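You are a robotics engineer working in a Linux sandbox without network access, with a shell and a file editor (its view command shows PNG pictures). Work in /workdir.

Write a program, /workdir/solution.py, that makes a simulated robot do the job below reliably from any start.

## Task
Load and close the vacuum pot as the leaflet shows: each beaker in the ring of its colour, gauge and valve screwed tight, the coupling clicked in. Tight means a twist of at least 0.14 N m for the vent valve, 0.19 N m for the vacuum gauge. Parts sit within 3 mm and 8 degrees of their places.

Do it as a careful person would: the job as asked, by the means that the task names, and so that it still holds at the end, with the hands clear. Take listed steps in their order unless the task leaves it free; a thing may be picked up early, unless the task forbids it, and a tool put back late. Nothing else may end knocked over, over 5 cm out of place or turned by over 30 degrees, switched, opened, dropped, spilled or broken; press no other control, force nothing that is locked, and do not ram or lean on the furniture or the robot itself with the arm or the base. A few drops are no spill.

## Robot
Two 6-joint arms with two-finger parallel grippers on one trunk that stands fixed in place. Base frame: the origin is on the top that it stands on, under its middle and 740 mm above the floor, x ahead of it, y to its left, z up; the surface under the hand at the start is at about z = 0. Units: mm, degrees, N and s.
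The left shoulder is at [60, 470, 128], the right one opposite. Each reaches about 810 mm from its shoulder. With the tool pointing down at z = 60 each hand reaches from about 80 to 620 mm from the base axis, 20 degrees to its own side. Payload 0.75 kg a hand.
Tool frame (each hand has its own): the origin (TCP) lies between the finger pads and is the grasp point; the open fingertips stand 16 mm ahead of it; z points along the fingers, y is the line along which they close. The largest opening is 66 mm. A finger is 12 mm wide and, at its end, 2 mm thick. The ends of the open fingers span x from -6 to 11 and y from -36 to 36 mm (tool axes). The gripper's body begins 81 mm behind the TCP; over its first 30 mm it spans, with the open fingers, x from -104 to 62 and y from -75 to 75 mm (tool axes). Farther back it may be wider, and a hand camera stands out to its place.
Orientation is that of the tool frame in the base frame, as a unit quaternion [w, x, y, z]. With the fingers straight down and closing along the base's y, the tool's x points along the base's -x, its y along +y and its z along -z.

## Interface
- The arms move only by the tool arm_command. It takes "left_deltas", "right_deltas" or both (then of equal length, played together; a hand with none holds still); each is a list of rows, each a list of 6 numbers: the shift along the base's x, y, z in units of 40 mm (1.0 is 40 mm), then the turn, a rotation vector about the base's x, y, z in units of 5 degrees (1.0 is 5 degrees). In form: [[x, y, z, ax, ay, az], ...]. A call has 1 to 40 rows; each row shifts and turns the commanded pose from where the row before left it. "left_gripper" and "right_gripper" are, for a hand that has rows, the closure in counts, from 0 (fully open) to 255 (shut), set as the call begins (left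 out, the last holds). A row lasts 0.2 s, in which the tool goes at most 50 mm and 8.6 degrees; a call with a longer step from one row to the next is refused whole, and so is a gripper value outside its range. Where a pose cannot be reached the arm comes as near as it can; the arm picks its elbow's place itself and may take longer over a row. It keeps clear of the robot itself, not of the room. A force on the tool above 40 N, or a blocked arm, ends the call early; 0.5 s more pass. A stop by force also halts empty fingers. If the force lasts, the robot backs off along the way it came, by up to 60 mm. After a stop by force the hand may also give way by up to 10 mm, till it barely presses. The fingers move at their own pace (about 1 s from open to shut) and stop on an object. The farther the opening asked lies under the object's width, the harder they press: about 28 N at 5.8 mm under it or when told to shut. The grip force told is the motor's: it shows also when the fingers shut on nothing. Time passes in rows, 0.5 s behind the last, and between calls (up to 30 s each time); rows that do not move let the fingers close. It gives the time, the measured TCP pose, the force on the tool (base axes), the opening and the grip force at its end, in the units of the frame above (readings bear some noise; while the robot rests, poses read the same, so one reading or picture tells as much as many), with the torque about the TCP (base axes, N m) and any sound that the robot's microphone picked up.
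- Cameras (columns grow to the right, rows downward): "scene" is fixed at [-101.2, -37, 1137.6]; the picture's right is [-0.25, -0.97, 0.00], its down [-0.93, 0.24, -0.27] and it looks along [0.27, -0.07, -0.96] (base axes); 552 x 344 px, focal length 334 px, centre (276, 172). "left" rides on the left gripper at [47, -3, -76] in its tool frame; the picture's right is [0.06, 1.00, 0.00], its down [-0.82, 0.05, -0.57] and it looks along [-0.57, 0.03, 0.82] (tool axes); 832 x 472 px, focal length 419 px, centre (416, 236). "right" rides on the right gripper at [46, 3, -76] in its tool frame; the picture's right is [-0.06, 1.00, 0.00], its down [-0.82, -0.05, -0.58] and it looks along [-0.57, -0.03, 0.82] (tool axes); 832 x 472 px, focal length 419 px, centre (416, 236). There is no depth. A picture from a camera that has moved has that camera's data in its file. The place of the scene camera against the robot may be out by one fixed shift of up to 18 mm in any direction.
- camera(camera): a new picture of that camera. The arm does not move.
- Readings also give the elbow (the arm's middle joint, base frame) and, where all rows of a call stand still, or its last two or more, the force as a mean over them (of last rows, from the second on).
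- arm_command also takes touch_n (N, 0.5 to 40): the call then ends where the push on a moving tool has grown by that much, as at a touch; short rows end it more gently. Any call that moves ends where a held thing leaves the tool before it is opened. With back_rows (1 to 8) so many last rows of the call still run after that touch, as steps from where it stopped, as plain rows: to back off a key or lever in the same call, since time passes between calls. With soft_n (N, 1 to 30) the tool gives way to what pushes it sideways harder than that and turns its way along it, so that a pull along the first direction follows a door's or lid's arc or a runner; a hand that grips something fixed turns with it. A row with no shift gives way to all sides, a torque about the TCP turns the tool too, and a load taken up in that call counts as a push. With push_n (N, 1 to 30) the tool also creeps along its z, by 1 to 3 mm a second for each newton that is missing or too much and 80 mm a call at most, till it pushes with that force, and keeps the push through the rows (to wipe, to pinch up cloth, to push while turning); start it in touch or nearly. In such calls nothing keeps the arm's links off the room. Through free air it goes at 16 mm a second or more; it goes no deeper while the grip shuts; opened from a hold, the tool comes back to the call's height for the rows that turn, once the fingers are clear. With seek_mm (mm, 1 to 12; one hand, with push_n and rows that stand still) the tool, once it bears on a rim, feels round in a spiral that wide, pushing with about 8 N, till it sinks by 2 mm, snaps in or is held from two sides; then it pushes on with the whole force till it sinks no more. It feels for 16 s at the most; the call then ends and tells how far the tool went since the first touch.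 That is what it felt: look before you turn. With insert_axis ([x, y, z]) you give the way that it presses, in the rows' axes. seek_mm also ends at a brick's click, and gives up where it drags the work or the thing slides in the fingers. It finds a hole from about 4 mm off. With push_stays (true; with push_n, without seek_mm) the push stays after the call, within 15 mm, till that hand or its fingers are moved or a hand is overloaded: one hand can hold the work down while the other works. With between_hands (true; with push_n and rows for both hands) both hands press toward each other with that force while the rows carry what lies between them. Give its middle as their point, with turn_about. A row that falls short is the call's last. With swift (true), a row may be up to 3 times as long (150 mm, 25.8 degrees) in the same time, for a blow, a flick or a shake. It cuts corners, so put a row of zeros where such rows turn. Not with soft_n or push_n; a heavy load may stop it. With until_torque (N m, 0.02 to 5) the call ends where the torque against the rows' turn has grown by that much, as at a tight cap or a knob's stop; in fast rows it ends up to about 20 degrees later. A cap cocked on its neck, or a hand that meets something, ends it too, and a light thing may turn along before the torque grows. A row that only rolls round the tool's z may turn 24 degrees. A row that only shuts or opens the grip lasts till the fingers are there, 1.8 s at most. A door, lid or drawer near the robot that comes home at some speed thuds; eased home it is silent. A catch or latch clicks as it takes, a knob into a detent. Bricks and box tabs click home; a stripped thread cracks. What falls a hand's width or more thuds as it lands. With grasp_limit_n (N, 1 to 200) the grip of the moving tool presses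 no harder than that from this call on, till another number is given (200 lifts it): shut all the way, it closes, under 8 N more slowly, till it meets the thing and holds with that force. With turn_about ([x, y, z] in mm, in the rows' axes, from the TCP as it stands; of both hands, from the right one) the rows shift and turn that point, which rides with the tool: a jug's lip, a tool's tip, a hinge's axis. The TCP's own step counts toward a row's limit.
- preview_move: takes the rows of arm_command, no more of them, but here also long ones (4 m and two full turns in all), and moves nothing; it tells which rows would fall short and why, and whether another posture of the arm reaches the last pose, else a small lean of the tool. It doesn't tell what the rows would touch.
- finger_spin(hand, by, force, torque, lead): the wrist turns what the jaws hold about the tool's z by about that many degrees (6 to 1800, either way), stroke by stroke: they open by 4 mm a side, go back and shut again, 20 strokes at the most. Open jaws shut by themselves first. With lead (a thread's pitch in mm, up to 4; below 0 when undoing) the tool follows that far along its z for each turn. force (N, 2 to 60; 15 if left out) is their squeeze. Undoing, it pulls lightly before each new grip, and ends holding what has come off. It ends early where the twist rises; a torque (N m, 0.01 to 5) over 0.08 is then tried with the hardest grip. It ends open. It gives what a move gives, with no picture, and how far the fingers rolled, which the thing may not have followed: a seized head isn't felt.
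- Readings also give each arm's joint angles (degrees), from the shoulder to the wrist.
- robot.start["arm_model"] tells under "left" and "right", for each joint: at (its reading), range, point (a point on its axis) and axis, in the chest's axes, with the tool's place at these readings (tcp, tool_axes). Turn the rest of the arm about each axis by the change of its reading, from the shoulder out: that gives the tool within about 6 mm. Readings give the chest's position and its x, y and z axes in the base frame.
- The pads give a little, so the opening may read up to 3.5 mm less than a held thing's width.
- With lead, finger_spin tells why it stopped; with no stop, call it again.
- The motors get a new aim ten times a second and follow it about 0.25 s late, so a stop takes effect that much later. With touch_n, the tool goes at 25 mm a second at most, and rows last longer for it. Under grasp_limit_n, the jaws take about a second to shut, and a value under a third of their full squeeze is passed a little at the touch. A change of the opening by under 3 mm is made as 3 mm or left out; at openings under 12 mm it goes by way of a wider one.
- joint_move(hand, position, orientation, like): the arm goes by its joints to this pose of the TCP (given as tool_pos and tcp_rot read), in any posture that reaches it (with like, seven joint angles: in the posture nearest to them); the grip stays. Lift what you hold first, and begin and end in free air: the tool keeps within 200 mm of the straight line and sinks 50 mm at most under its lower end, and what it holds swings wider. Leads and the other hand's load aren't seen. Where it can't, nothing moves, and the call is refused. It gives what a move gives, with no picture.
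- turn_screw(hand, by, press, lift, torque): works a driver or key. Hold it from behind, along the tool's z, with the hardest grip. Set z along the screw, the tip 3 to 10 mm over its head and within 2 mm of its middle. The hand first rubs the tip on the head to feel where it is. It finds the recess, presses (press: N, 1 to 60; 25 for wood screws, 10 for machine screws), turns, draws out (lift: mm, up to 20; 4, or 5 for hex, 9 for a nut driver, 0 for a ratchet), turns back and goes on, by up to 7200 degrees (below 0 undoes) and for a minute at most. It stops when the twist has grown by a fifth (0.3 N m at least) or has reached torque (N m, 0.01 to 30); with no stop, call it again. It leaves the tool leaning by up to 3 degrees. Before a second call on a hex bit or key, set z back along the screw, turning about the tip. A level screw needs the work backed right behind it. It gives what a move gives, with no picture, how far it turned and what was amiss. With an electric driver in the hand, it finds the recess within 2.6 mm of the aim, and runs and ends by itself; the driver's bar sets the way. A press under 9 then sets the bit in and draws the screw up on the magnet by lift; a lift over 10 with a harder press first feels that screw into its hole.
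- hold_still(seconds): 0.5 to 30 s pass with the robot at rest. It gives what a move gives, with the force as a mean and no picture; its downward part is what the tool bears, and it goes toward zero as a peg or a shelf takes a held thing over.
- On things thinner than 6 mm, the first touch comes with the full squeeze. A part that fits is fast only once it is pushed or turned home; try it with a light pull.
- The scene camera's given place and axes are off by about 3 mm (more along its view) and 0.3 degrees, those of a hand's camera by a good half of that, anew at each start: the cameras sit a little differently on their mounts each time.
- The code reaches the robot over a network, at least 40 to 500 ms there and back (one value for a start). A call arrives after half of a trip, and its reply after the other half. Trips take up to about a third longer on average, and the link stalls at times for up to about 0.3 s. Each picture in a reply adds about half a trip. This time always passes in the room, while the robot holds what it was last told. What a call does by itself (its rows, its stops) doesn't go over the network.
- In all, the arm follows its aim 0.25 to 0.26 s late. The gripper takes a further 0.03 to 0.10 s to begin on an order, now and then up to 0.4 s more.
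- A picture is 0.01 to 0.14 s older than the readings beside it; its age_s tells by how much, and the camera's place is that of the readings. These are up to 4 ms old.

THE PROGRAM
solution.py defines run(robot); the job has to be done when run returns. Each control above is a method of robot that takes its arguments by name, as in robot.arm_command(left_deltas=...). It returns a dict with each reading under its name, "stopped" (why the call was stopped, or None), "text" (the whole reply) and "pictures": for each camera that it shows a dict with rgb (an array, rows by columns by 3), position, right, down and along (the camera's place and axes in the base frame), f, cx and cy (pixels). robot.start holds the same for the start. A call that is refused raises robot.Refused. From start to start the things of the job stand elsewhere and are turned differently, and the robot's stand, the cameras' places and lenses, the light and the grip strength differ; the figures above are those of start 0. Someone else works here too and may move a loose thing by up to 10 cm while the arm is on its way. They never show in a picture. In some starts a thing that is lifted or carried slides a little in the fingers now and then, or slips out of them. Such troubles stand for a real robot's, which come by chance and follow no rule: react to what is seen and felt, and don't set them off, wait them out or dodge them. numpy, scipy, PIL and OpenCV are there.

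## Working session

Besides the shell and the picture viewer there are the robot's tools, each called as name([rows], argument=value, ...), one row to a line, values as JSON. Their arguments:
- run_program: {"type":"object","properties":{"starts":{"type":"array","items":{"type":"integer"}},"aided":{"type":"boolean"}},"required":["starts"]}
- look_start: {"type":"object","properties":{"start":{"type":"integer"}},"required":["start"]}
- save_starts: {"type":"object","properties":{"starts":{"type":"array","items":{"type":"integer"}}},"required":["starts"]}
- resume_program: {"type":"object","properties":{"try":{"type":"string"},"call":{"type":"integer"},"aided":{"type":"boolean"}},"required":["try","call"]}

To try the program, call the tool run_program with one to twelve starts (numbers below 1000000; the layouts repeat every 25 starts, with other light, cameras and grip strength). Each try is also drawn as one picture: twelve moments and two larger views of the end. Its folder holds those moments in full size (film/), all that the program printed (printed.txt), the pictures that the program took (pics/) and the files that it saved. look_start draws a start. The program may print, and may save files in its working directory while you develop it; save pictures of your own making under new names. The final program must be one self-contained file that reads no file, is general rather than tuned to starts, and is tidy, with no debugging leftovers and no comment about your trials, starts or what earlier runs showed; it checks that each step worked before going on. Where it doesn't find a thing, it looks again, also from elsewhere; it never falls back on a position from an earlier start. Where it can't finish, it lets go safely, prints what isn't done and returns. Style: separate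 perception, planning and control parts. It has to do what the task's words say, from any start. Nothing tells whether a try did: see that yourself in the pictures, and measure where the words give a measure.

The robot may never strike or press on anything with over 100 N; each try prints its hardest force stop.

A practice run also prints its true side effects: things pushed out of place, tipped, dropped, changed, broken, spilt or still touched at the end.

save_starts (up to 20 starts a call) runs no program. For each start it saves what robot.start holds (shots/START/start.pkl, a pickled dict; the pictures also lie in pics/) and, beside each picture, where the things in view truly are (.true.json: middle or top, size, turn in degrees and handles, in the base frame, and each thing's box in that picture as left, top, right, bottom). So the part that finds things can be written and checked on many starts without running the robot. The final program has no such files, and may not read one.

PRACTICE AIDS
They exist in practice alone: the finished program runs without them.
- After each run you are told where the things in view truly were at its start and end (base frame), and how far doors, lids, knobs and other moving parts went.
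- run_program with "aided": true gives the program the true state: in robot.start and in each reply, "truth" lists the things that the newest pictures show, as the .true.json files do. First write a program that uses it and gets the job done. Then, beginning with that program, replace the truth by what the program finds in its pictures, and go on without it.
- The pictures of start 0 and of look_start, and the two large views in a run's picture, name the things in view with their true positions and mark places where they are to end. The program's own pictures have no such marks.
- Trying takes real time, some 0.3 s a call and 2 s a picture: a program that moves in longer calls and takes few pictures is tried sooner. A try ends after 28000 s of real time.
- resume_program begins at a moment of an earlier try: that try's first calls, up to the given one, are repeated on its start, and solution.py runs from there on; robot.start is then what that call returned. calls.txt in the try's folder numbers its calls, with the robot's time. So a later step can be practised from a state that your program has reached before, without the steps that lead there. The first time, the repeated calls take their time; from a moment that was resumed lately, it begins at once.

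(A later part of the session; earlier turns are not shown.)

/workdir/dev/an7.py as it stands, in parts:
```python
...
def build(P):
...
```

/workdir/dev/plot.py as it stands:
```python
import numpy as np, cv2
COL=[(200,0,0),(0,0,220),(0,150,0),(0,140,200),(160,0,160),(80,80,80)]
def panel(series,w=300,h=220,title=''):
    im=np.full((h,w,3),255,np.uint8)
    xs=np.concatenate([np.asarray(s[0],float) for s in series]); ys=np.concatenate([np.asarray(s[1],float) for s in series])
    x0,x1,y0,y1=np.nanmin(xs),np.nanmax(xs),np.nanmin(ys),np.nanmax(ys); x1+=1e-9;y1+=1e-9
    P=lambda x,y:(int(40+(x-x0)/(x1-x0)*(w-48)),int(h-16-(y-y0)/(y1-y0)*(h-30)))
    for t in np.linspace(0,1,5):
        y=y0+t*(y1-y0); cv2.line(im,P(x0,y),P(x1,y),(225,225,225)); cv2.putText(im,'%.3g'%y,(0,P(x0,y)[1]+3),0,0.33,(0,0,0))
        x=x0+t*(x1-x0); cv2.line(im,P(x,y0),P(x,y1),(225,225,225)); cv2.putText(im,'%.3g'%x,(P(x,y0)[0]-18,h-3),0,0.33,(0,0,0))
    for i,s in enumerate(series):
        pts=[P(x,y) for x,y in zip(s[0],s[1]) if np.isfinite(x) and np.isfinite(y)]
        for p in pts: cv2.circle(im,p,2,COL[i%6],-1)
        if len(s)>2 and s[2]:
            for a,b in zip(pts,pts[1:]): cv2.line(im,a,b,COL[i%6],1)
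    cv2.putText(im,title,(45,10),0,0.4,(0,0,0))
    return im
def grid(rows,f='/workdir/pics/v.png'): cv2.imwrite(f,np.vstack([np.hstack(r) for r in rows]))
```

View /workdir/pics/v.png

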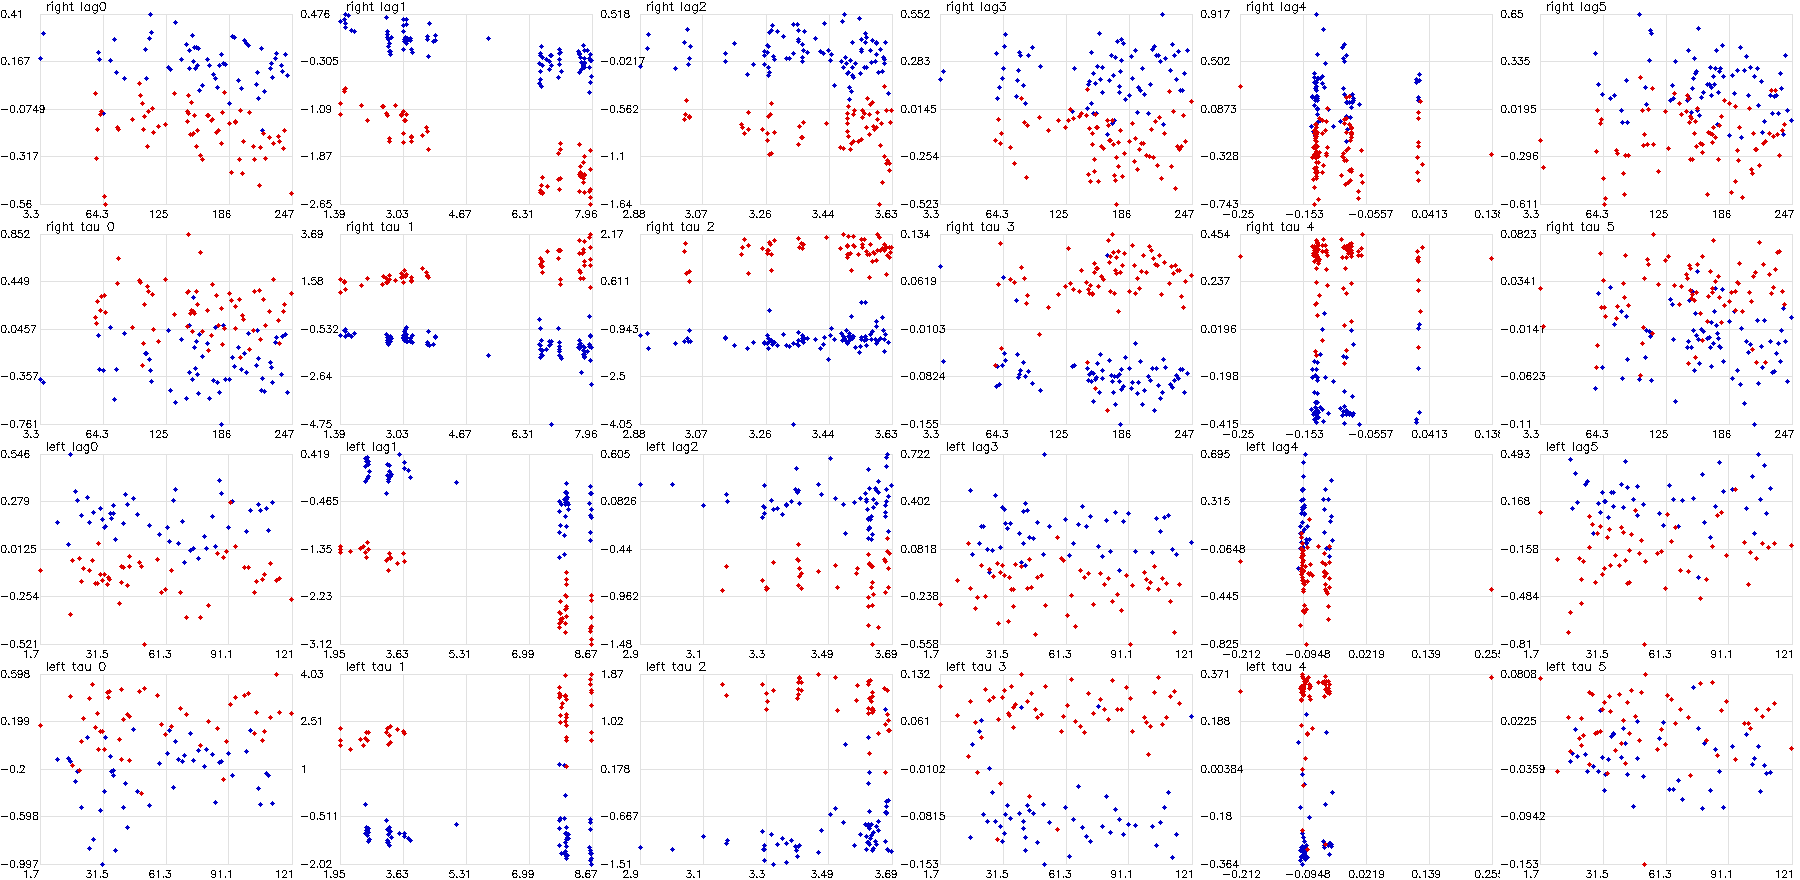

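```bash
cd /workdir && cat > dev/an15.py <<'E'
exec(open('dev/an14.py').read().split('rows=[]')[0])
rows=[]
for s in ('right','left'):
  d=[x for x in D if x['s']==s]; q=np.array([x['q'] for x in d]); sg=np.array([x['sg'] for x in d]); row=[]
  for j in range(6):
    P=np.linspace(.06,.7,20000); v=np.unique(np.round(q[sg[:,j]>0,j],2)); a=np.abs(np.exp(2j*np.pi*v[None]/P[:,None]).mean(1)); print(s,j,len(v),P[a.argmax()].round(4),a.max().round(2))
E
python3 dev/an15.py; sed -n 1,200p runs/007_start12/printed.txt | cut -c1-150 | head -5; cat dev/e4.py
```

```text
left [395.9, 470.7, 204.8] [0.11 0.46 0.  ] [-0.1 -3.9 99.   0.1 85.4 -0.2]
right [273.2, -399.5, 318.5] [0.23 0.46 0.  ] [ 18.3 -22.6  95.    0.  108.   18.3]
left [395.9, 470.7, 204.8] [0.11 0.46 0.  ] [-0.1 -3.9 99.   0.1 85.4 -0.2]
right [273.2, -399.5, 318.5] [0.23 0.46 0.  ] [ 18.3 -22.6  95.    0.  108.   18.3]
right 0 58 0.1971 0.35
right 1 91 0.2712 0.26
right 2 94 0.0742 0.28
right 3 53 0.1001 0.29
right 4 63 0.1001 0.35
right 5 69 0.1 0.63
left 0 45 0.0822 0.35
left 1 60 0.0668 0.37
left 2 64 0.1681 0.39
left 3 38 0.1001 0.39
left 4 42 0.1551 0.41
left 5 42 0.1 0.56
def run(robot):
    robot=Rec(robot); L=Hand(robot,'left'); R=Hand(robot,'right'); L.verbose=R.verbose=False
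    try:
        for A in (L,R):
            g=SG[A.side]; A.move(P_(250,-350*g,200,50*g)); A.move(P_(190,-130*g,130,70*g))
        for j,st in ((0,.1),(2,.15),(3,.1),(4,.1),(1,.3),(5,.1)):
            for d in [1]*7+[-1]*8+[1]*5+[0]*2:
                a={}
                for A,prof in ((L,[1,1,1]),(R,[.33,.67,1])):
                    rows=[]; p,Q=fk(A.side,A.c)
                    for t in prof:
                        p2,Q2=fk(A.side,A.c+np.eye(6)[j]*d*st*t); rows.append([float(x) for x in np.r_[(p2-p)/40,lg(Q2@Q.T)/5]]); p,Q=p2,Q2
                    A.c=A.c+np.eye(6)[j]*d*st; a[A.side+'_deltas']=rows
                rep=robot.arm_command(**a)
                for A in (L,R): A.take(rep); robot.note(side=A.side,c=A.c.copy(),q=A.q.copy(),j=j)
    finally: robot.save()
```

```bash
mkdir -p /workdir/src && cd /workdir
cat > src/10_geometry.py <<'E'
"""Load and close the vacuum pot.

The program has four parts:

* geometry:   rigid motions and the kinematics of the two arms,
* perception: models of the things, fitted to the hand cameras' pictures together
              with the errors of the arms, so that the robot calibrates itself as it looks,
* control:    moving a soft, sticking arm to where it is meant to be,
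* planning:   the leaflet's steps, each one checked and if need be done again.

Units are mm, degrees, N and s. Poses are 4 x 4 matrices in the base frame.
"""
import itertools

import cv2
import numpy as np
from scipy.spatial.transform import Rotation


class Setback(Exception):
    """A step did not go as planned."""


# --------------------------------------------------------------------------------------
# Geometry
# --------------------------------------------------------------------------------------

SIDES = ("left", "right")
MIRROR = {"left": -1.0, "right": 1.0}
UPPER_ARM = np.array([59.5, 0.0, 300.0])
FOREARM = 300.0
WRIST_TO_TCP = 199.8
TOOL_DOWN = np.diag([-1.0, 1.0, -1.0])


def turn(vector):
    """Rotation matrix of a rotation vector in degrees."""
    return cv2.Rodrigues(np.radians(np.asarray(vector, float)))[0]


def turn_vector(rotation):
    """Rotation vector, in degrees, of a rotation matrix."""
    return np.degrees(Rotation.from_matrix(rotation).as_rotvec())


def about_y(angle):
    return turn([0, angle, 0])


def about_z(angle):
    return turn([0, 0, angle])


def pose(position, rotation=None):
    result = np.eye(4)
    result[:3, 3] = position
    if rotation is not None:
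        result[:3, :3] = rotation
    return result


def inverse(motion):
    return pose(-motion[:3, :3].T @ motion[:3, 3], motion[:3, :3].T)


def apply(motion, points):
    return np.asarray(points, float) @ motion[:3, :3].T + motion[:3, 3]


def shifted(motion, shift):
    return pose(motion[:3, 3] + shift, motion[:3, :3])


def at_height(motion, z):
    return shifted(motion, [0, 0, z - motion[2, 3]])


def wrap(angle):
    return (angle + 180.0) % 360.0 - 180.0


def bearing(vector):
    return float(np.degrees(np.arctan2(vector[1], vector[0])))


def direction(angle):
    return about_z(angle)[:, 0]


def yaw_of(motion):
    return bearing(motion[:3, 0])


def tilt_of(motion):
    return float(np.degrees(np.arccos(np.clip(abs(motion[2, 2]), 0, 1))))


def tool_pose(position, heading, pitch=0.0):
    """Fingers down, the camera looking towards `heading`; `pitch` lifts the fingers that way."""
    return pose(position, about_z(heading) @ about_y(-pitch) @ TOOL_DOWN)


def heading_of(tool):
    return bearing(np.cross(tool[:3, 1], [0, 0, 1]))


def shoulder(side):
    return np.array([60.0, -470.0 * MIRROR[side], 128.0])


def azimuth(side, position):
    """Bearing of a place from the arm's shoulder."""
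    return bearing(np.asarray(position)[:2] - shoulder(side)[:2])


def forward(side, joints):
    """Nominal TCP pose, and a point on each joint's axis with the axis itself."""
    sign = MIRROR[side]
    point, frame = shoulder(side), np.eye(3)
    links = (np.zeros(3), UPPER_ARM, [0, 0, FOREARM], np.zeros(3), np.zeros(3), [0, 0, WRIST_TO_TCP])
    points, axes = [], []
    for angle, rolls, link in zip(joints, (1, 0, 0, 1, 0, 1), links):
        axis = np.array([0.0, 0.0, sign] if rolls else [0.0, 1.0, 0.0])
        points.append(point)
        axes.append(frame @ axis)
        frame = frame @ turn(axis * angle)
        point = point + frame @ link
    return pose(point, frame), np.array(points), np.array(axes)


def jacobian(side, joints, point):
    """Shift of `point` (mm) and turn of the tool (degrees) for one degree of each joint."""
    _, points, axes = forward(side, joints)
    return np.vstack([np.radians(np.cross(axes, point - points)).T, axes.T])


def solve_joints(side, tool):
    """Joint angles (elbow up) of a nominal TCP pose."""
    sign = MIRROR[side]
    wrist = tool[:3, 3] - WRIST_TO_TCP * tool[:3, 2] - shoulder(side)
    reach, upper = np.hypot(wrist[0], wrist[1]), np.linalg.norm(UPPER_ARM)
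    crank = np.degrees(np.arctan2(UPPER_ARM[0], UPPER_ARM[2]))
    cosine = (wrist @ wrist - upper ** 2 - FOREARM ** 2) / (2 * upper * FOREARM)
    bend = np.arccos(np.clip(cosine, -1, 1))
    lean = np.arctan2(reach, wrist[2]) - np.arctan2(FOREARM * np.sin(bend), upper + FOREARM * np.cos(bend))
    waist, lift, elbow = bearing(wrist), np.degrees(lean) - crank, np.degrees(bend) + crank
    rest = (about_z(waist) @ about_y(lift + elbow)).T @ tool[:3, :3]
    return np.array([sign * waist, lift, elbow, sign * bearing(rest[:2, 2]),
                     np.degrees(np.arccos(np.clip(rest[2, 2], -1, 1))),
                     sign * bearing([-rest[2, 0], rest[2, 1]])])


def within_range(joints):
    """Whether the joints keep a margin from their stops and from the stretched arm."""
    return bool(np.all(joints > [-170, -100, 22, -120, 8, -170]) and np.all(joints < [170, 67, 172, 120, 123, 170]))


def pose_error(actual, wanted, point=(0, 0, 0)):
    """Shift of a point of the tool, and turn, that lead from `actual` to `wanted`."""
    return np.r_[apply(wanted, point) - apply(actual, point), turn_vector(wanted[:3, :3] @ actual[:3, :3].T)]


class Calibration:
    """How an arm and its camera differ from their readings.

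    The 17 errors are: joint offsets (6), shift (3) and tilt (2) of the arm's foot,
    shift (3) and turn (3) of the camera on its mount.
    """

    SPREAD = np.r_[0.8, 0.8, 0.8, 2.0, 2.0, 2.0, 5.0, 5.0, 3.0, 0.25, 0.25, [1.2] * 3, [0.15] * 3]

    def __init__(self, side, mount):
        self.side = side
        self.mount = mount
        self.errors = np.zeros(len(self.SPREAD))

    def _foot(self):
        centre = shoulder(self.side) * [1, 1, 0]
        tilt = turn([self.errors[9], self.errors[10], 0])
        return pose(centre - tilt @ centre + self.errors[6:9], tilt)

    def tool(self, joints):
        return self._foot() @ forward(self.side, joints + self.errors[:6])[0]

    def joints(self, tool):
        return solve_joints(self.side, inverse(self._foot()) @ tool) - self.errors[:6]

    def camera_in_tool(self):
        return pose(self.mount[:3, 3] + self.errors[11:14], turn(self.errors[14:17]) @ self.mount[:3, :3])

    def camera(self, joints):
        return self.tool(joints) @ self.camera_in_tool()
E
cat > src/30_control.py <<'E'


# --------------------------------------------------------------------------------------
# Control
# --------------------------------------------------------------------------------------

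FULL_OPENING = 66.0
FIRM = 200.0


def read_joints(reply, side):
    """The six joint angles, refined by the more finely told TCP pose."""
    told = np.delete(np.array(reply[side + "_joint angles"], float), 2)
    w, x, y, z = reply[side + "_tcp_rot"]
    tool = pose(reply[side + "_tool_pos"], Rotation.from_quat([x, y, z, w]).as_matrix())
    nominal = forward(side, told)[0]
    weights = 1 / np.array([0.1, 0.1, 0.1, 0.06, 0.06, 0.06])
    slopes = weights[:, None] * jacobian(side, told, nominal[:3, 3])
    misfit = weights * pose_error(nominal, tool)
    return told + np.linalg.solve(slopes.T @ slopes + np.eye(6) / 0.04 ** 2, slopes.T @ misfit)


class Arm:
    """One arm, steered in true coordinates.

    Each joint sags under gravity and sticks within a dead band round its aim. The arm's
    aim is therefore set ahead of the wanted angles by the expected lag.
    """

    JUMP = np.array([0.08, 0.15, 0.12, 0.12, 0.13, 0.12])

    def __init__(self, robot, calibration):
        self.robot = robot
        self.side = calibration.side
        self.calibration = calibration
        self.load = 0.0
        self.bias = np.zeros(6)
        self._read(robot.start)
        self.aim = self.joints + self._lag(self.joints)[0]
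        self.drive = np.zeros(6)

    @property
    def tool(self):
        return self.calibration.tool(self.joints)

    def _read(self, reply):
        self.joints = read_joints(reply, self.side)
        self.force = np.array(reply[self.side + "_ft_force"], float)
        self.twist = float(reply[self.side + "_ft_torque"][2])
        self.opening = float(reply[self.side + "_gripper_width"])
        self.squeeze = float(reply[self.side + "_finger_force"])
        self.report = reply["text"]

    def _lag(self, joints):
        """Middle and half width of each joint's dead band."""
        tool, points, axes = forward(self.side, joints)
        masses = ((1, 0.79, 0.25 * points[1] + 0.75 * points[2]), (2, 0.74, 0.37 * points[2] + 0.63 * points[3]),
                  (5, 0.8, apply(tool, [15, 0, -115])), (5, self.load, tool[:3, 3]))
        lift, elbow = (sum(np.cross(centre - points[j], [0, 0, -9.81e-3 * mass]) @ axes[j]
                           for link, mass, centre in masses if link >= j) for j in (1, 2))
        middle = np.array([0, -0.185 * lift, -0.1 * elbow, 0, 0, 0]) + self.bias
        return middle, np.array([0.16, 0.55 + 0.055 * abs(lift), 0.42, 0.18, 0.22, 0.18])

    def _send(self, aims, opening=None, row_turn=8.3, **options):
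        """Play the joint aims as rows; returns why the robot stopped, if it did."""
        rows = []
        last = forward(self.side, self.aim)[0]
        for aim in aims:
            following = forward(self.side, aim)[0]
            step = pose_error(last, following)
            parts = int(max(np.linalg.norm(step[:3]) / 48, np.linalg.norm(step[3:]) / row_turn)) + 1
            rows += [(step / parts / [40, 40, 40, 5, 5, 5]).tolist()] * parts
            last = following
        if opening is not None:
            options[self.side + "_gripper"] = int(round(255 * (1 - np.clip(opening / FULL_OPENING, 0, 1))))
        for first in range(0, len(rows), 40):
            reply = self.robot.arm_command(**{self.side + "_deltas": rows[first:first + 40]}, **options)
            self._read(reply)
            if reply["stopped"]:
                self.aim, self.drive = self.joints.copy(), np.zeros(6)
                return reply["stopped"]
        self.aim = np.array(aims[-1])
        return None

    def _follow(self, path, free=True):
        """Lead the joints along a path, allowing for sag and dead bands."""
        start, start_lag, start_drive = self.joints, self.aim - self.joints, self.drive
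        start_middle = self._lag(start)[0]
        reached, drive, travel, aims = start.copy(), start_drive.copy(), np.zeros(6), []
        for joints in path:
            moving = np.abs(joints - reached) > 0.03
            drive[moving] = np.sign(joints - reached)[moving]
            travel[moving] += np.abs(joints - reached)[moving]
            reached[moving] = joints[moving]
            middle, half = self._lag(joints)
            near = start_lag + middle - start_middle + 0.7 * half * (drive - start_drive)
            share = 1 - np.exp(-(travel / 0.6) ** 2)
            aims.append(reached + share * (middle + drive * half) + (1 - share) * near)
        stopped = self._send(aims)
        if stopped:
            raise Setback(f"the {self.side} arm was stopped: {stopped}")
        stuck = (np.abs(self.joints - start) < 0.04) & (travel > 0.04)
        self.drive = drive * np.where(stuck, 0.7, 1.0)
        if free:
            self.bias += 0.25 * share * np.clip(reached - self.joints, -0.6, 0.6)
        if np.abs(self.joints - reached).max() > 6:
            raise Setback(f"the {self.side} arm did not get where it was sent")

    def reaches(self, goal):
        return within_range(self.calibration.joints(goal))

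    def move(self, goal, speed=35.0, free=True):
        """Go to a pose in a straight line, easing in and out; `speed` is in mm a row."""
        if not self.reaches(goal):
            raise Setback(f"the {self.side} arm cannot reach {np.round(goal[:3, 3])}")
        start, swing = self.tool[:3, 3], self.calibration.joints(goal) - self.joints
        rows = int(1.5 * max(np.linalg.norm(goal[:3, 3] - start), np.abs(swing).max() * 4.5) / speed) + 1
        phase = np.arange(1, rows + 1) / rows
        path = [self.calibration.joints(pose(start + (goal[:3, 3] - start) * part,
                                             self.calibration.tool(self.joints + swing * part)[:3, :3]))
                for part in phase ** 2 * (3 - 2 * phase)]
        self._follow(path, free)

    def nudge(self, goal, slack, point=(0, 0, 0), free=True):
        """A small move made with as few joints as will do, since each joint that moves adds its own jump.

        `slack` is what may be off: sideways and in height (mm), in tilt and in heading (degrees).
        """
        weights = 1 / np.array(slack, float)[[0, 0, 1, 2, 2, 3]]
        error = weights * pose_error(self.tool, goal, point)
        place = apply(forward(self.side, self.joints)[0], point)
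        slopes = weights[:, None] * jacobian(self.side, self.joints, place)
        scatter = (self.JUMP * np.linalg.norm(slopes, axis=0)) ** 2
        options = []
        for used in itertools.product((0.0, 1.0), repeat=6):
            step = np.linalg.lstsq(slopes * used, error, rcond=None)[0]
            if np.abs(step).max() > 0.03:
                options.append((np.sum((error - slopes @ step) ** 2) + scatter @ used, step))
        if options:
            self._follow([self.joints + min(options, key=lambda option: option[0])[1]], free)

    def is_at(self, goal, slack, point=(0, 0, 0)):
        error = pose_error(self.tool, goal, point)
        sizes = np.hypot(*error[:2]), abs(error[2]), np.hypot(*error[3:5]), abs(error[5])
        return bool(np.all(np.less(sizes, slack)))

    def settle(self, goal, slack, point=(0, 0, 0), tries=10):
        for _ in range(tries):
            if self.is_at(goal, slack, point):
                return
            self.nudge(goal, slack, point)

    def grip(self, opening, limit=FIRM, rows=1):
        stopped = self._send([self.aim] * rows, opening, grasp_limit_n=limit)
        if stopped:
            raise Setback(f"the {self.side} hand was stopped: {stopped}")

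    def roll(self, angle, step=22.0, sink=0.0, **options):
        """Roll the wrist clockwise, as seen from above, while the aim sinks by `sink`."""
        rows = int(abs(angle) / step) + 1
        lowered = solve_joints(self.side, shifted(forward(self.side, self.aim)[0], [0, 0, -sink]))
        change = np.r_[(lowered - self.aim)[:5], angle * MIRROR[self.side]]
        aims = [self.aim + change * (row + 1) / rows for row in range(rows)]
        self.drive[5] = np.sign(change[5])
        return self._send(aims, row_turn=23.5, **options)
E
cat > dev/tools.py <<'E'

import pickle
np.set_printoptions(suppress=True,linewidth=220,precision=2)
class Rec:
    def __init__(s,robot):
        s.r=robot; s.log=[('start',{},robot.start)]; s.start=robot.start; s.Refused=robot.Refused; s.clock=0
    def __getattr__(s,n):
        def f(**k):
            rep=getattr(s.r,n)(**k); s.log.append((n,k,rep)); s.clock=rep.get('clock',s.clock); return rep
        return f
    def note(s,**k): s.log.append(('note',k,{}))
    def save(s): pickle.dump(s.log,open('log.pkl','wb'))
CAL12={'right':[.25,.23,-.47,-1.02,-1.04,-.78,-5.08,1.74,-.79,-.06,-.21,1.08,1.61,-.75,.07,-.15,-.03],'left':[-.55,-.1,-.06,1.94,1.97,1.33,6.34,2.51,.84,.03,.13,1.02,.62,-.48,-.13,-.02,-.02]}
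def arm12(robot,side):
    c=Calibration(side,np.eye(4)); c.errors=np.array(CAL12[side]); return Arm(robot,c)
def P_(x,y,z,h,p=0): return tool_pose([x,y,z],h,p)
def truth(robot,*names):
    for t in robot.camera(camera='scene')['truth']:
        if any(n in t['name'] for n in names) and 'leaflet' not in t['name'] and 'board' not in t['name']: print('  TRUE',t['name'],t['centre'],t['yaw'],t['tilt'],t['foot_top_z'])
def extra(A): return [l for l in A.report.split('\n') if not l.startswith(('left','right','chest','clock'))] or ''
def show(A,T=None,tag=''):
    print(A.side[0],tag,A.tool[:3,3].round(1),'e',(-pose_error(A.tool,T)).round(1) if T is not None else '','q5 %.1f'%A.joints[5],'lag',(A.aim-A.joints-A._lag(A.joints)[0]).round(2),'f',A.force,A.twist,'w',A.opening,A.squeeze,A.robot.clock,extra(A))
def rebase(A,dz=0):
    T=shifted(forward(A.side,A.joints)[0],[0,0,dz]); x,y,z,w=Rotation.from_matrix(T[:3,:3]).as_quat()
    rep=A.robot.joint_move(hand=A.side,position=T[:3,3].tolist(),orientation=[w,x,y,z]); A._read(rep); A.aim=solve_joints(A.side,T); A.drive=np.zeros(6); show(A,None,'rebase')
E
cat > dev/e10.py <<'E'
def run(robot):
    robot=Rec(robot); L=arm12(robot,'left'); R=arm12(robot,'right')
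    try:
        rebase(R,15)
        for z in (230,175,230,175):
            T=P_(180,-20,z,75); R.move(T); show(R,T)
        R._send([R.aim+[0,0,0,0,0,5*k] for k in range(1,8)],until_torque=.02); show(R,None,'after stop'); R.grip(0,rows=5); show(R,None,'rest')
        for z in (230,175,230,175):
            T=P_(180,-20,z,75); R.move(T); show(R,T)
        tip=(0,0,37)
        for dx,dy in ((1.5,0),(0,2.5),(-3.5,0),(0,0)):
            T=P_(180.6+dx,-20+dy,155,75); R.move(T); show(R,T)
            for i in range(8):
                if R.is_at(T,(.5,2,1.2,5),tip): break
                R.nudge(T,(.5,2,1.2,5),tip); show(R,T,'  n')
            for z in (150,146,142):
                T=at_height(T,z); R.nudge(T,(.5,1,1.5,5),tip,free=False); show(R,T,'  d')
            truth(robot,'gauge','lid')
            T=at_height(T,175); R.move(T,free=False); show(R,T,'up'); truth(robot,'gauge','lid')
    finally: robot.save()
E
cat src/10_geometry.py src/30_control.py dev/tools.py dev/e10.py > solution.py; grep -n " 38[0-4]\.. s" runs/013_start12/calls.txt
```

```text
288:288 380.2 s arm_command
289:289 381.1 s arm_command
290:290 383.9 s arm_command
291:291 384.1 s camera
292:292 384.4 s camera
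293:293 384.8 s camera
```

resume_program(try="013_start12", call=290, aided=true)

```text
start 12: the program ran to its end; ended at 442 s after 58 calls; force stops 0; side effects: vp gauge is still touched; picture: runs/016_start12/film.png
truly, at the start (base frame, mm): vacuum pot middle [180.0, -20.0, 37.0], turned -90.0 degrees; beaker carrier middle [72.0, 187.0, 37.0], turned -90.0 degrees; red resin beaker middle [236.0, -311.0, 34.0], turned -90.0 degrees; red resin beaker middle [236.0, -239.0, 34.0], turned -90.0 degrees; grey resin beaker middle [164.0, -239.0, 34.0], turned -90.0 degrees; white resin beaker middle [164.0, -311.0, 34.0], turned -90.0 degrees; sealing ring middle [200.0, -275.0, 14.0], turned -90.0 degrees; acrylic lid middle [210.0, 305.0, 30.0], turned -90.0 degrees; vacuum gauge middle [35.0, -265.0, 36.0], turned -90.0 degrees; vent valve middle [35.0, -190.0, 36.0], turned -90.0 degrees; hose coupling middle [35.0, -340.0, 37.0], turned -90.0 degrees; beaker board middle [150.0, -275.0, 13.0], turned -90.0 degrees; vacuum lid board middle [150.0, 255.0, 4.0], turned -90.0 degrees
truly, at the end (base frame, mm): vacuum pot middle [180.0, -20.0, 37.0], turned -90.0 degrees; beaker carrier middle [180.0, -20.0, 37.0], turned -90.0 degrees; red resin beaker middle [151.0, -52.0, 38.0], turned -180.0 degrees; red resin beaker middle [210.0, 11.0, 38.0], turned -89.0 degrees; grey resin beaker middle [211.0, -50.0, 38.0], turned 92.0 degrees; white resin beaker middle [149.0, 11.0, 38.0], turned 0.0 degrees; sealing ring middle [180.0, -21.0, 75.0], turned -85.0 degrees; acrylic lid middle [181.0, -20.0, 90.0], turned -90.0 degrees; vacuum gauge middle [180.0, -20.0, 157.0], turned -105.0 degrees; vent valve middle [35.0, -191.0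, 36.0], turned -90.0 degrees; hose coupling middle [35.0, -341.0, 37.0], turned -90.0 degrees; vacuum lid board middle [150.0, 255.0, 4.0], turned -90.0 degrees; vacuum pot leaflet middle [430.0, -40.0, 133.0], turned -89.0 degrees; beaker board middle [150.0, -276.0, 13.0], turned -90.0 degrees
 
r   d [177.3 -19.4 150. ] e [ 0.2  0.6  8.   0.7 -0.2  0.2] q5 0.1 lag [ 0.05  2.01  1.17  0.29 -0.83 -0.14] f [ 3.1  5.4 21.5] 0.03 w 44.7 33.0 428.3 
  TRUE acrylic lid [181.0, -20.0, 90.0] -90.0 0 [68.0, 112.0]
  TRUE vacuum gauge [177.0, -19.0, 133.0] -105.0 3 [111.0, 155.0]
r up [176.4 -19.5 167.5] e [-0.7  0.5 -7.5 -0.6  0.3  0.2] q5 0.2 lag [ 0.05  1.37 -0.89  0.15  0.66  0.26] f [ -4.2 -16.4  -6.3] 0.01 w 44.7 33.1 429.8 
  TRUE acrylic lid [181.0, -20.0, 90.0] -90.0 0 [68.0, 112.0]
  TRUE vacuum gauge [176.0, -20.0, 151.0] -105.0 4 [128.0, 173.0]
r  [180.3 -20.3 153.1] e [-0.3 -0.3 -1.9 -0.3 -0.1 -0.2] q5 0.2 lag [-0.24 -0.18  0.36  0.03 -0.25 -0.27] f [ 3.6 11.9  4.6] -0.05 w 44.7 32.5 431.2 
r   n [181.2 -20.6 151.9] e [ 0.6 -0.6 -3.1 -0.3 -0.1  0.2] q5 -0.3 lag [-0.13 -0.55  0.11  0.02  0.04 -0.06] f [ 2.3 11.8  0.8] -0.02 w 44.7 32.7 432.1 
r   n [180.  -20.2 154.5] e [-0.6 -0.2 -0.5  0.1  0.2  0.1] q5 -0.2 lag [-0.12 -0.91  0.13  0.08  0.04  0.34] f [ 4.  15.2  1.3] 0.08 w 44.7 32.7 433.1 
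r   n [180.9 -20.7 154.8] e [ 0.3 -0.7 -0.2  0.1 -0.1 -0.3] q5 0.2 lag [-0.11 -0.82  0.07 -0.06  0.09  0.08] f [ 0.2  0.7 -5.4] 0.02 w 44.7 33.2 434.1 
r   n [181.  -20.6 155.2] e [ 0.4 -0.6  0.2  0.2 -0.1 -0.3] q5 0.2 lag [-0.1  -0.81  0.13  0.32  0.04 -0.39] f [ 0.4  1.3 -5.1] 0.01 w 44.7 32.9 435.0 
r   n [179.6 -20.1 155.6] e [-1.  -0.1  0.6  0.3  0.3  0.1] q5 -0.3 lag [-0.13 -0.78  0.14  0.1   0.06 -0.15] f [ 3.8 11.6 -0.6] -0.02 w 44.7 32.8 436.1 
r   n [180.5 -20.6 155.7] e [-0.1 -0.6  0.7  0.2  0.  -0.1] q5 -0.1 lag [-0.12 -0.74  0.1  -0.17  0.04  0.19] f [ 0.7  5.9 -2.9] 0.0 w 44.7 33.4 437.0 
r   d [180.9 -20.3 153.2] e [ 0.3 -0.3  3.2 -0.1 -0.  -0. ] q5 -0.1 lag [-0.13  1.21  0.15 -0.07 -0.1  -0.2 ] f [-1.2 -1.3  2. ] -0.04 w 44.7 32.9 438.0 
r   d [181.2 -19.5 149.4] e [ 0.6  0.5  3.4 -0.3  0.   0.4] q5 -0.5 lag [-0.14  1.41  0.1  -0.03  0.16 -0.04] f [-3.7 -9.   0.1] -0.01 w 44.7 32.7 438.9 
r   d [181.4 -19.2 148.1] e [ 0.8  0.8  6.1 -0.4  0.1  0.4] q5 -0.5 lag [-0.11  1.72  0.12 -0.04  0.19  0.29] f [-1.2 -0.4  8.9] 0.08 w 44.7 32.9 439.9 
  TRUE acrylic lid [181.0, -20.0, 90.0] -90.0 0 [68.0, 112.0]
  TRUE vacuum gauge [181.0, -19.0, 131.0] -105.0 3 [109.0, 154.0]
r up [180.4 -20.3 173.3] e [-0.2 -0.3 -1.7 -0.1  0.2 -0.3] q5 0.1 lag [ 0.17 -0.87 -0.65  0.03  0.35  0.04] f [ 0.4 -1.2 -8.1] -0.02 w 44.7 32.3 441.4 
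  TRUE acrylic lid [181.0, -20.0, 90.0] -90.0 0 [68.0, 112.0]
  TRUE vacuum gauge [180.0, -20.0, 157.0] -105.0 3 [134.0, 179.0]
```

```bash
cd /workdir && cat > dev/pp.sh <<'E'
#!/bin/bash
sed 's/  */ /g; s/\[ /[/g; s/ \]/]/g' ${1:-$(ls -d /workdir/runs/* | tail -1)}/printed.txt
E
dev/pp.sh | cut -c1-200
```

```text
r rebase [179.4 -22.1 183.5] e q5 0.0 lag [-0.01 0.93 -0.49 -0.03 0.15 0.05] f [-5. -15.8 -7.9] -0.02 w 44.7 33.8 384.8 
r [180.4 -20. 226.7] e [0.4 -0. -3.3 -0.4 -0.1 0.] q5 0.0 lag [-0.17 1.03 -0.71 0.33 0.39 0.04] f [-5.3 -16. -9.4] -0.04 w 44.7 33.1 386.0 
r [179.5 -20.5 174.4] e [-0.5 -0.5 -0.6 -0.3 0.4 -0.1] q5 0.0 lag [-0.07 -1.05 0.57 0.03 -0.54 0.04] f [3.9 17.8 3.6] 0.06 w 44.7 33.2 387.3 
r [180.7 -20. 231.2] e [0.7 -0. 1.2 0.5 -0.1 0.] q5 -0.1 lag [0.24 1.12 -0.72 -0.25 0.63 0.14] f [-4.2 -16.5 -9.8] -0.03 w 44.7 33.0 388.7 
r [181.7 -18.7 173.7] e [1.7 1.3 -1.3 -0.1 -0.2 0.] q5 -0.1 lag [0.32 0.66 0.72 -0.02 -0.24 0.32] f [1.5 3.4 4.2] 0.03 w 44.7 32.9 390.1 
r after stop [180.8 -19.5 172.1] e q5 34.6 lag [0.24 0.62 0.47 -0.01 -0.29 0.65] f [0.7 -1.1 1.2] 0.03 w 44.7 33.2 392.2 
r rest [180.7 -19.6 171.9] e q5 34.7 lag [0.23 0.61 0.45 -0.01 -0.29 0.58] f [-1.1 -3.8 -1.] 0.03 w 44.7 33.3 394.0 
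r [179.6 -19.9 229.5] e [-0.4 0.1 -0.5 0.1 0.2 0.1] q5 -0.1 lag [0.04 0.94 -0.54 0.06 0.32 -0.08] f [-5.5 -16.6 -9.7] -0.08 w 44.7 32.7 396.1 
r [180.8 -20.1 172.2] e [0.8 -0.1 -2.8 -0.3 -0.1 -0.2] q5 0.1 lag [0.3 -1.08 0.33 -0.04 -0.14 0.06] f [5.7 17.8 3.4] 0.02 w 44.7 33.0 397.4 
r [178.6 -20.8 230.9] e [-1.4 -0.8 0.9 0.2 -0. -0.1] q5 0.2 lag [0.18 1.13 -0.78 0.17 0.4 -0.35] f [-4.7 -16. -8.8] -0.04 w 44.7 33.3 398.9 
r [179.4 -19.7 169.6] e [-0.6 0.3 -5.4 -0.5 -0. 0.4] q5 -0.2 lag [-0.14 0.63 0.17 0.07 0. -0.13] f [-1.5 -3.3 -1.5] -0.08 w 44.7 33.1 400.5 
r [182.2 -20.1 157.5] e [0.1 -0.1 2.5 -0.1 0.3 -0.1] q5 -0.3 lag [-0.03 -0.56 0.86 0.05 -0.76 -0.09] f [4.3 13.1 2.4] -0.02 w 44.7 33.0 401.4 
r n [182.8 -20.6 154.4] e [0.7 -0.6 -0.6 -0.1 0.3 -0.1] q5 -0.4 lag [0.06 0.9 0.26 0.05 -0.16 -0.2] f [2.1 4.7 5.6] 0.0 w 44.7 33.0 402.4 
r n [182.8 -20.6 154.] e [0.7 -0.6 -1. -0.1 0.3 -0.1] q5 -0.4 lag [0.06 0.89 0.2 0.21 -0.11 -0.2] f [-0.5 -2.7 0.5] -0.04 w 44.7 33.1 403.3 
r n [182.5 -19.6 155.2] e [0.4 0.4 0.2 0.1 0.4 -0.1] q5 -0.4 lag [0.04 0.88 -0.26 0.29 -0.14 -0.2] f [-2.6 -13.9 -5.3] 0.02 w 44.7 32.9 404.2 
r n [182.5 -19.4 155.4] e [0.4 0.6 0.4 0.2 0.4 -0.1] q5 -0.4 lag [0.04 0.88 -0.22 0.29 -0.12 0.1] f [-3.1 -12.4 -4.8] -0.02 w 44.7 33.0 405.2 
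r n [181.7 -18.9 155.7] e [-0.4 1.1 0.7 0.3 0.6 -0.1] q5 -0.4 lag [0.04 0.87 -0.15 0.04 0.35 0.1] f [-1.8 -4. -1.9] 0.02 w 44.7 33.1 406.1 
r n [182.8 -21. 156.2] e [0.7 -1. 1.2 -0.4 0.3 -0.1] q5 -0.4 lag [0.03 0.81 0.03 0. -0.08 0.08] f [-4.1 -15.5 -6.4] -0.01 w 44.7 33.2 407.1 
r n [182.6 -20.8 156.2] e [0.5 -0.8 1.2 -0.4 0.4 -0.1] q5 -0.4 lag [0.04 0.8 0.07 0.36 -0.61 0.09] f [-2.9 -13. -4.3] 0.05 w 44.7 32.8 408.0 
r n [182.2 -19.9 156.4] e [0.1 0.1 1.4 -0.1 0.4 -0.1] q5 -0.4 lag [0.02 0.79 0.1 0.35 -0.65 0.09] f [-2.5 -9.6 -1.3] 0.03 w 44.7 32.9 409.0 
r d [181.3 -17.9 152.4] e [-0.8 2.1 2.4 -0.1 0.8 -0.] q5 -0.5 lag [0.01 1.23 0.12 -0.05 -0.25 -0.35] f [-1. -4. 1.2] -0.01 w 44.7 33.4 409.9 
r d [181.5 -17.9 150.] e [-0.6 2.1 4. -0. 0.6 0.5] q5 -0.9 lag [-0.06 1.27 1.12 -0.48 -0.59 -0.05] f [3.2 10.3 16.4] -0.03 w 44.7 33.5 410.8 
r d [181.5 -18.1 149.9] e [-0.6 1.9 7.9 0.3 0.4 0.4] q5 -0.8 lag [-0.11 1.61 1.41 -0.63 -0.93 0.49] f [2. 9.8 19.7] 0.07 w 44.7 33.0 411.8 
 TRUE acrylic lid [181.0, -20.0, 90.0] -90.0 0 [68.0, 112.0]
 TRUE vacuum gauge [181.0, -18.0, 133.0] -105.0 0 [112.0, 154.0]
r up [183.7 -20.1 172.6] e [1.6 -0.1 -2.4 -0.6 -0.1 -0.2] q5 -0.1 lag [0.2 -0.97 -0.04 -0.19 -0.22 0.17] f [0.2 -2.6 -7.9] 0.04 w 44.7 33.5 413.4 
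 TRUE acrylic lid [181.0, -20.0, 90.0] -90.0 0 [68.0, 112.0]
 TRUE vacuum gauge [184.0, -20.0, 156.0] -105.0 1 [134.0, 178.0]
r [180.8 -18.4 157.6] e [0.2 -0.9 2.6 -0.1 -0.2 -0.1] q5 0.2 lag [0.13 0.4 0.55 0.32 -0.51 -0.02] f [3.1 9.5 3.5] 0.05 w 44.7 32.7 414.7 
r n [179.8 -17.6 155.3] e [-0.8 -0.1 0.3 0.2 -0.1 0.] q5 0.1 lag [0.09 0.84 0.09 0.26 -0.04 -0.36] f [0.3 -3.7 -1.5] -0.02 w 44.7 33.1 415.6 
r n [179.9 -17.7 155.2] e [-0.7 -0.2 0.2 0.2 -0.1 0.2] q5 -0.1 lag [0.1 0.84 0.08 -0.16 -0.05 -0.14] f [-0.8 -1.6 0.6] -0.04 w 44.7 32.8 416.8 
r n [180.2 -17.7 155.1] e [-0.4 -0.2 0.1 0.1 -0.2 0.2] q5 -0.1 lag [0.09 0.8 0.1 -0.22 -0.05 0.35] f [0. -0.1 0.4] -0.01 w 44.7 32.7 417.7 
r d [180.3 -17.5 153.2] e [-0.3 -0. 3.2 0. -0.2 -0.1] q5 0.2 lag [0.09 1.43 -0.03 -0.23 0.13 0.01] f [0.9 3.6 4.7] 0.04 w 44.7 33.3 418.7 
r d [180.4 -17.2 150.4] e [-0.2 0.3 4.4 -0.3 -0.1 0.2] q5 -0.1 lag [0.08 1.51 0.02 -0.21 0.15 -0.19] f [-3.3 -9.1 0.3] -0.01 w 44.7 33.0 419.6 
r d [180.3 -17.1 150.4] e [-0.3 0.4 8.4 -0.3 -0.1 0.4] q5 -0.3 lag [0.09 1.99 0.01 -0.23 0.16 0.03] f [-0.5 -2.7 9.3] -0.03 w 44.7 33.3 420.6 
 TRUE acrylic lid [181.0, -20.0, 90.0] -90.0 0 [68.0, 112.0]
 TRUE vacuum gauge [180.0, -17.0, 133.0] -105.0 1 [112.0, 155.0]
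r up [181. -16.5 167.6] e [0.4 1. -7.4 -0.5 0. -0.1] q5 0.2 lag [-0.19 -0.92 -0.75 0.15 0.73 0.13] f [-1.2 -1.3 -8.1] 0.0 w 44.7 32.7 422.1 
 TRUE acrylic lid [181.0, -20.0, 90.0] -90.0 0 [68.0, 112.0]
 TRUE vacuum gauge [181.0, -16.0, 151.0] -105.0 1 [130.0, 173.0]
r [177.9 -19.6 154.] e [0.8 0.4 -1. -0.3 -0.1 -0.1] q5 0.4 lag [0.1 -1.17 0.64 0.31 -0.39 0.06] f [5.4 17.9 3.] 0.04 w 44.7 33.4 423.5 
r n [176.3 -19.6 154.] e [-0.8 0.4 -1. -0.1 0.3 0.2] q5 0.1 lag [0.07 -1.04 0.42 0.12 -0.23 -0.07] f [3.4 14.6 1.2] -0.02 w 44.7 33.0 424.4 
r n [177.5 -20.1 153.2] e [0.4 -0.1 -1.8 0.1 -0.1 0.2] q5 0.1 lag [0.1 -0.84 -0.03 -0.09 0.29 0.34] f [5.4 18. 1.6] 0.01 w 44.7 33.1 425.4 
r d [177.4 -20.5 152.2] e [0.3 -0.5 2.2 -0. -0.1 -0.3] q5 0.6 lag [0.06 1.03 -0.23 0.02 0.39 -0.02] f [-1.1 -4.6 -1.3] 0.01 w 44.7 32.7 426.4 
r d [177.1 -20.8 150.2] e [0. -0.8 4.2 -0.4 -0. 0.1] q5 0.3 lag [0.03 1.52 -0.24 0.4 0.08 -0.34] f [-0.4 -2.4 6.] -0.05 w 44.7 33.0 427.4 
r d [177.3 -19.4 150.] e [0.2 0.6 8. 0.7 -0.2 0.2] q5 0.1 lag [0.05 2.01 1.17 0.29 -0.83 -0.14] f [3.1 5.4 21.5] 0.03 w 44.7 33.0 428.3 
 TRUE acrylic lid [181.0, -20.0, 90.0] -90.0 0 [68.0, 112.0]
 TRUE vacuum gauge [177.0, -19.0, 133.0] -105.0 3 [111.0, 155.0]
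r up [176.4 -19.5 167.5] e [-0.7 0.5 -7.5 -0.6 0.3 0.2] q5 0.2 lag [0.05 1.37 -0.89 0.15 0.66 0.26] f [-4.2 -16.4 -6.3] 0.01 w 44.7 33.1 429.8 
 TRUE acrylic lid [181.0, -20.0, 90.0] -90.0 0 [68.0, 112.0]
 TRUE vacuum gauge [176.0, -20.0, 151.0] -105.0 4 [128.0, 173.0]
r [180.3 -20.3 153.1] e [-0.3 -0.3 -1.9 -0.3 -0.1 -0.2] q5 0.2 lag [-0.24 -0.18 0.36 0.03 -0.25 -0.27] f [3.6 11.9 4.6] -0.05 w 44.7 32.5 431.2 
r n [181.2 -20.6 151.9] e [0.6 -0.6 -3.1 -0.3 -0.1 0.2] q5 -0.3 lag [-0.13 -0.55 0.11 0.02 0.04 -0.06] f [2.3 11.8 0.8] -0.02 w 44.7 32.7 432.1 
r n [180. -20.2 154.5] e [-0.6 -0.2 -0.5 0.1 0.2 0.1] q5 -0.2 lag [-0.12 -0.91 0.13 0.08 0.04 0.34] f [4. 15.2 1.3] 0.08 w 44.7 32.7 433.1 
r n [180.9 -20.7 154.8] e [0.3 -0.7 -0.2 0.1 -0.1 -0.3] q5 0.2 lag [-0.11 -0.82 0.07 -0.06 0.09 0.08] f [0.2 0.7 -5.4] 0.02 w 44.7 33.2 434.1 
r n [181. -20.6 155.2] e [0.4 -0.6 0.2 0.2 -0.1 -0.3] q5 0.2 lag [-0.1 -0.81 0.13 0.32 0.04 -0.39] f [0.4 1.3 -5.1] 0.01 w 44.7 32.9 435.0 
r n [179.6 -20.1 155.6] e [-1. -0.1 0.6 0.3 0.3 0.1] q5 -0.3 lag [-0.13 -0.78 0.14 0.1 0.06 -0.15] f [3.8 11.6 -0.6] -0.02 w 44.7 32.8 436.1 
r n [180.5 -20.6 155.7] e [-0.1 -0.6 0.7 0.2 0. -0.1] q5 -0.1 lag [-0.12 -0.74 0.1 -0.17 0.04 0.19] f [0.7 5.9 -2.9] 0.0 w 44.7 33.4 437.0 
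r d [180.9 -20.3 153.2] e [0.3 -0.3 3.2 -0.1 -0. -0.] q5 -0.1 lag [-0.13 1.21 0.15 -0.07 -0.1 -0.2] f [-1.2 -1.3 2.] -0.04 w 44.7 32.9 438.0 
r d [181.2 -19.5 149.4] e [0.6 0.5 3.4 -0.3 0. 0.4] q5 -0.5 lag [-0.14 1.41 0.1 -0.03 0.16 -0.04] f [-3.7 -9. 0.1] -0.01 w 44.7 32.7 438.9 
r d [181.4 -19.2 148.1] e [0.8 0.8 6.1 -0.4 0.1 0.4] q5 -0.5 lag [-0.11 1.72 0.12 -0.04 0.19 0.29] f [-1.2 -0.4 8.9] 0.08 w 44.7 32.9 439.9 
 TRUE acrylic lid [181.0, -20.0, 90.0] -90.0 0 [68.0, 112.0]
 TRUE vacuum gauge [181.0, -19.0, 131.0] -105.0 3 [109.0, 154.0]
r up [180.4 -20.3 173.3] e [-0.2 -0.3 -1.7 -0.1 0.2 -0.3] q5 0.1 lag [0.17 -0.87 -0.65 0.03 0.35 0.04] f [0.4 -1.2 -8.1] -0.02 w 44.7 32.3 441.4 
 TRUE acrylic lid [181.0, -20.0, 90.0] -90.0 0 [68.0, 112.0]
 TRUE vacuum gauge [180.0, -20.0, 157.0] -105.0 3 [134.0, 179.0]
```

```bash
cd /workdir
python3 - <<'E'
s=open('/workdir/src/30_control.py').read()
s=s.replace('''    def grip(self''','''    def relax(self):
        """Put the aim in the middle of the dead bands, so that the arm neither pushes nor moves."""
        self._send([self.joints + self._lag(self.joints)[0]])
        self.drive = np.zeros(6)

    def grip(self''')
open('/workdir/src/30_control.py','w').write(s)
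E
cat > dev/e11.py <<'E'
def run(robot):
    robot=Rec(robot); L=arm12(robot,'left'); R=arm12(robot,'right')
    try:
        rebase(R,15); tip=(0,0,37)
        T=P_(180.6,-20,175,75+150); R.move(T); T=at_height(T,156); R.move(T); R.settle(T,(.5,2,1.2,5),tip); show(R,T); truth(robot,'gauge')
        for z in (151,147,144):
            T=at_height(T,z); R.nudge(T,(.5,1,1.5,5),tip,free=False); show(R,T,'  d')
        truth(robot,'gauge','lid')
        R.grip(0,6,3); show(R,T,'weak')
        for k in range(7):
            for i in range(3):
                R.roll(100,sink=.42); show(R,T,'roll')
            truth(robot,'gauge','lid')
            R.relax(); R.grip(56); R.roll(-300); T=at_height(T,146-1.25*k); R.settle(T,(.8,3,1,8)); show(R,T,'back'); R.grip(0,6,4); show(R,T,'shut')
            R.move(shifted(R.tool,[0,0,-3]),free=False); show(R,T,'press')
    finally: robot.save()
E
cat src/10_geometry.py src/30_control.py dev/tools.py dev/e11.py > solution.py
```

```text
(no output)
```

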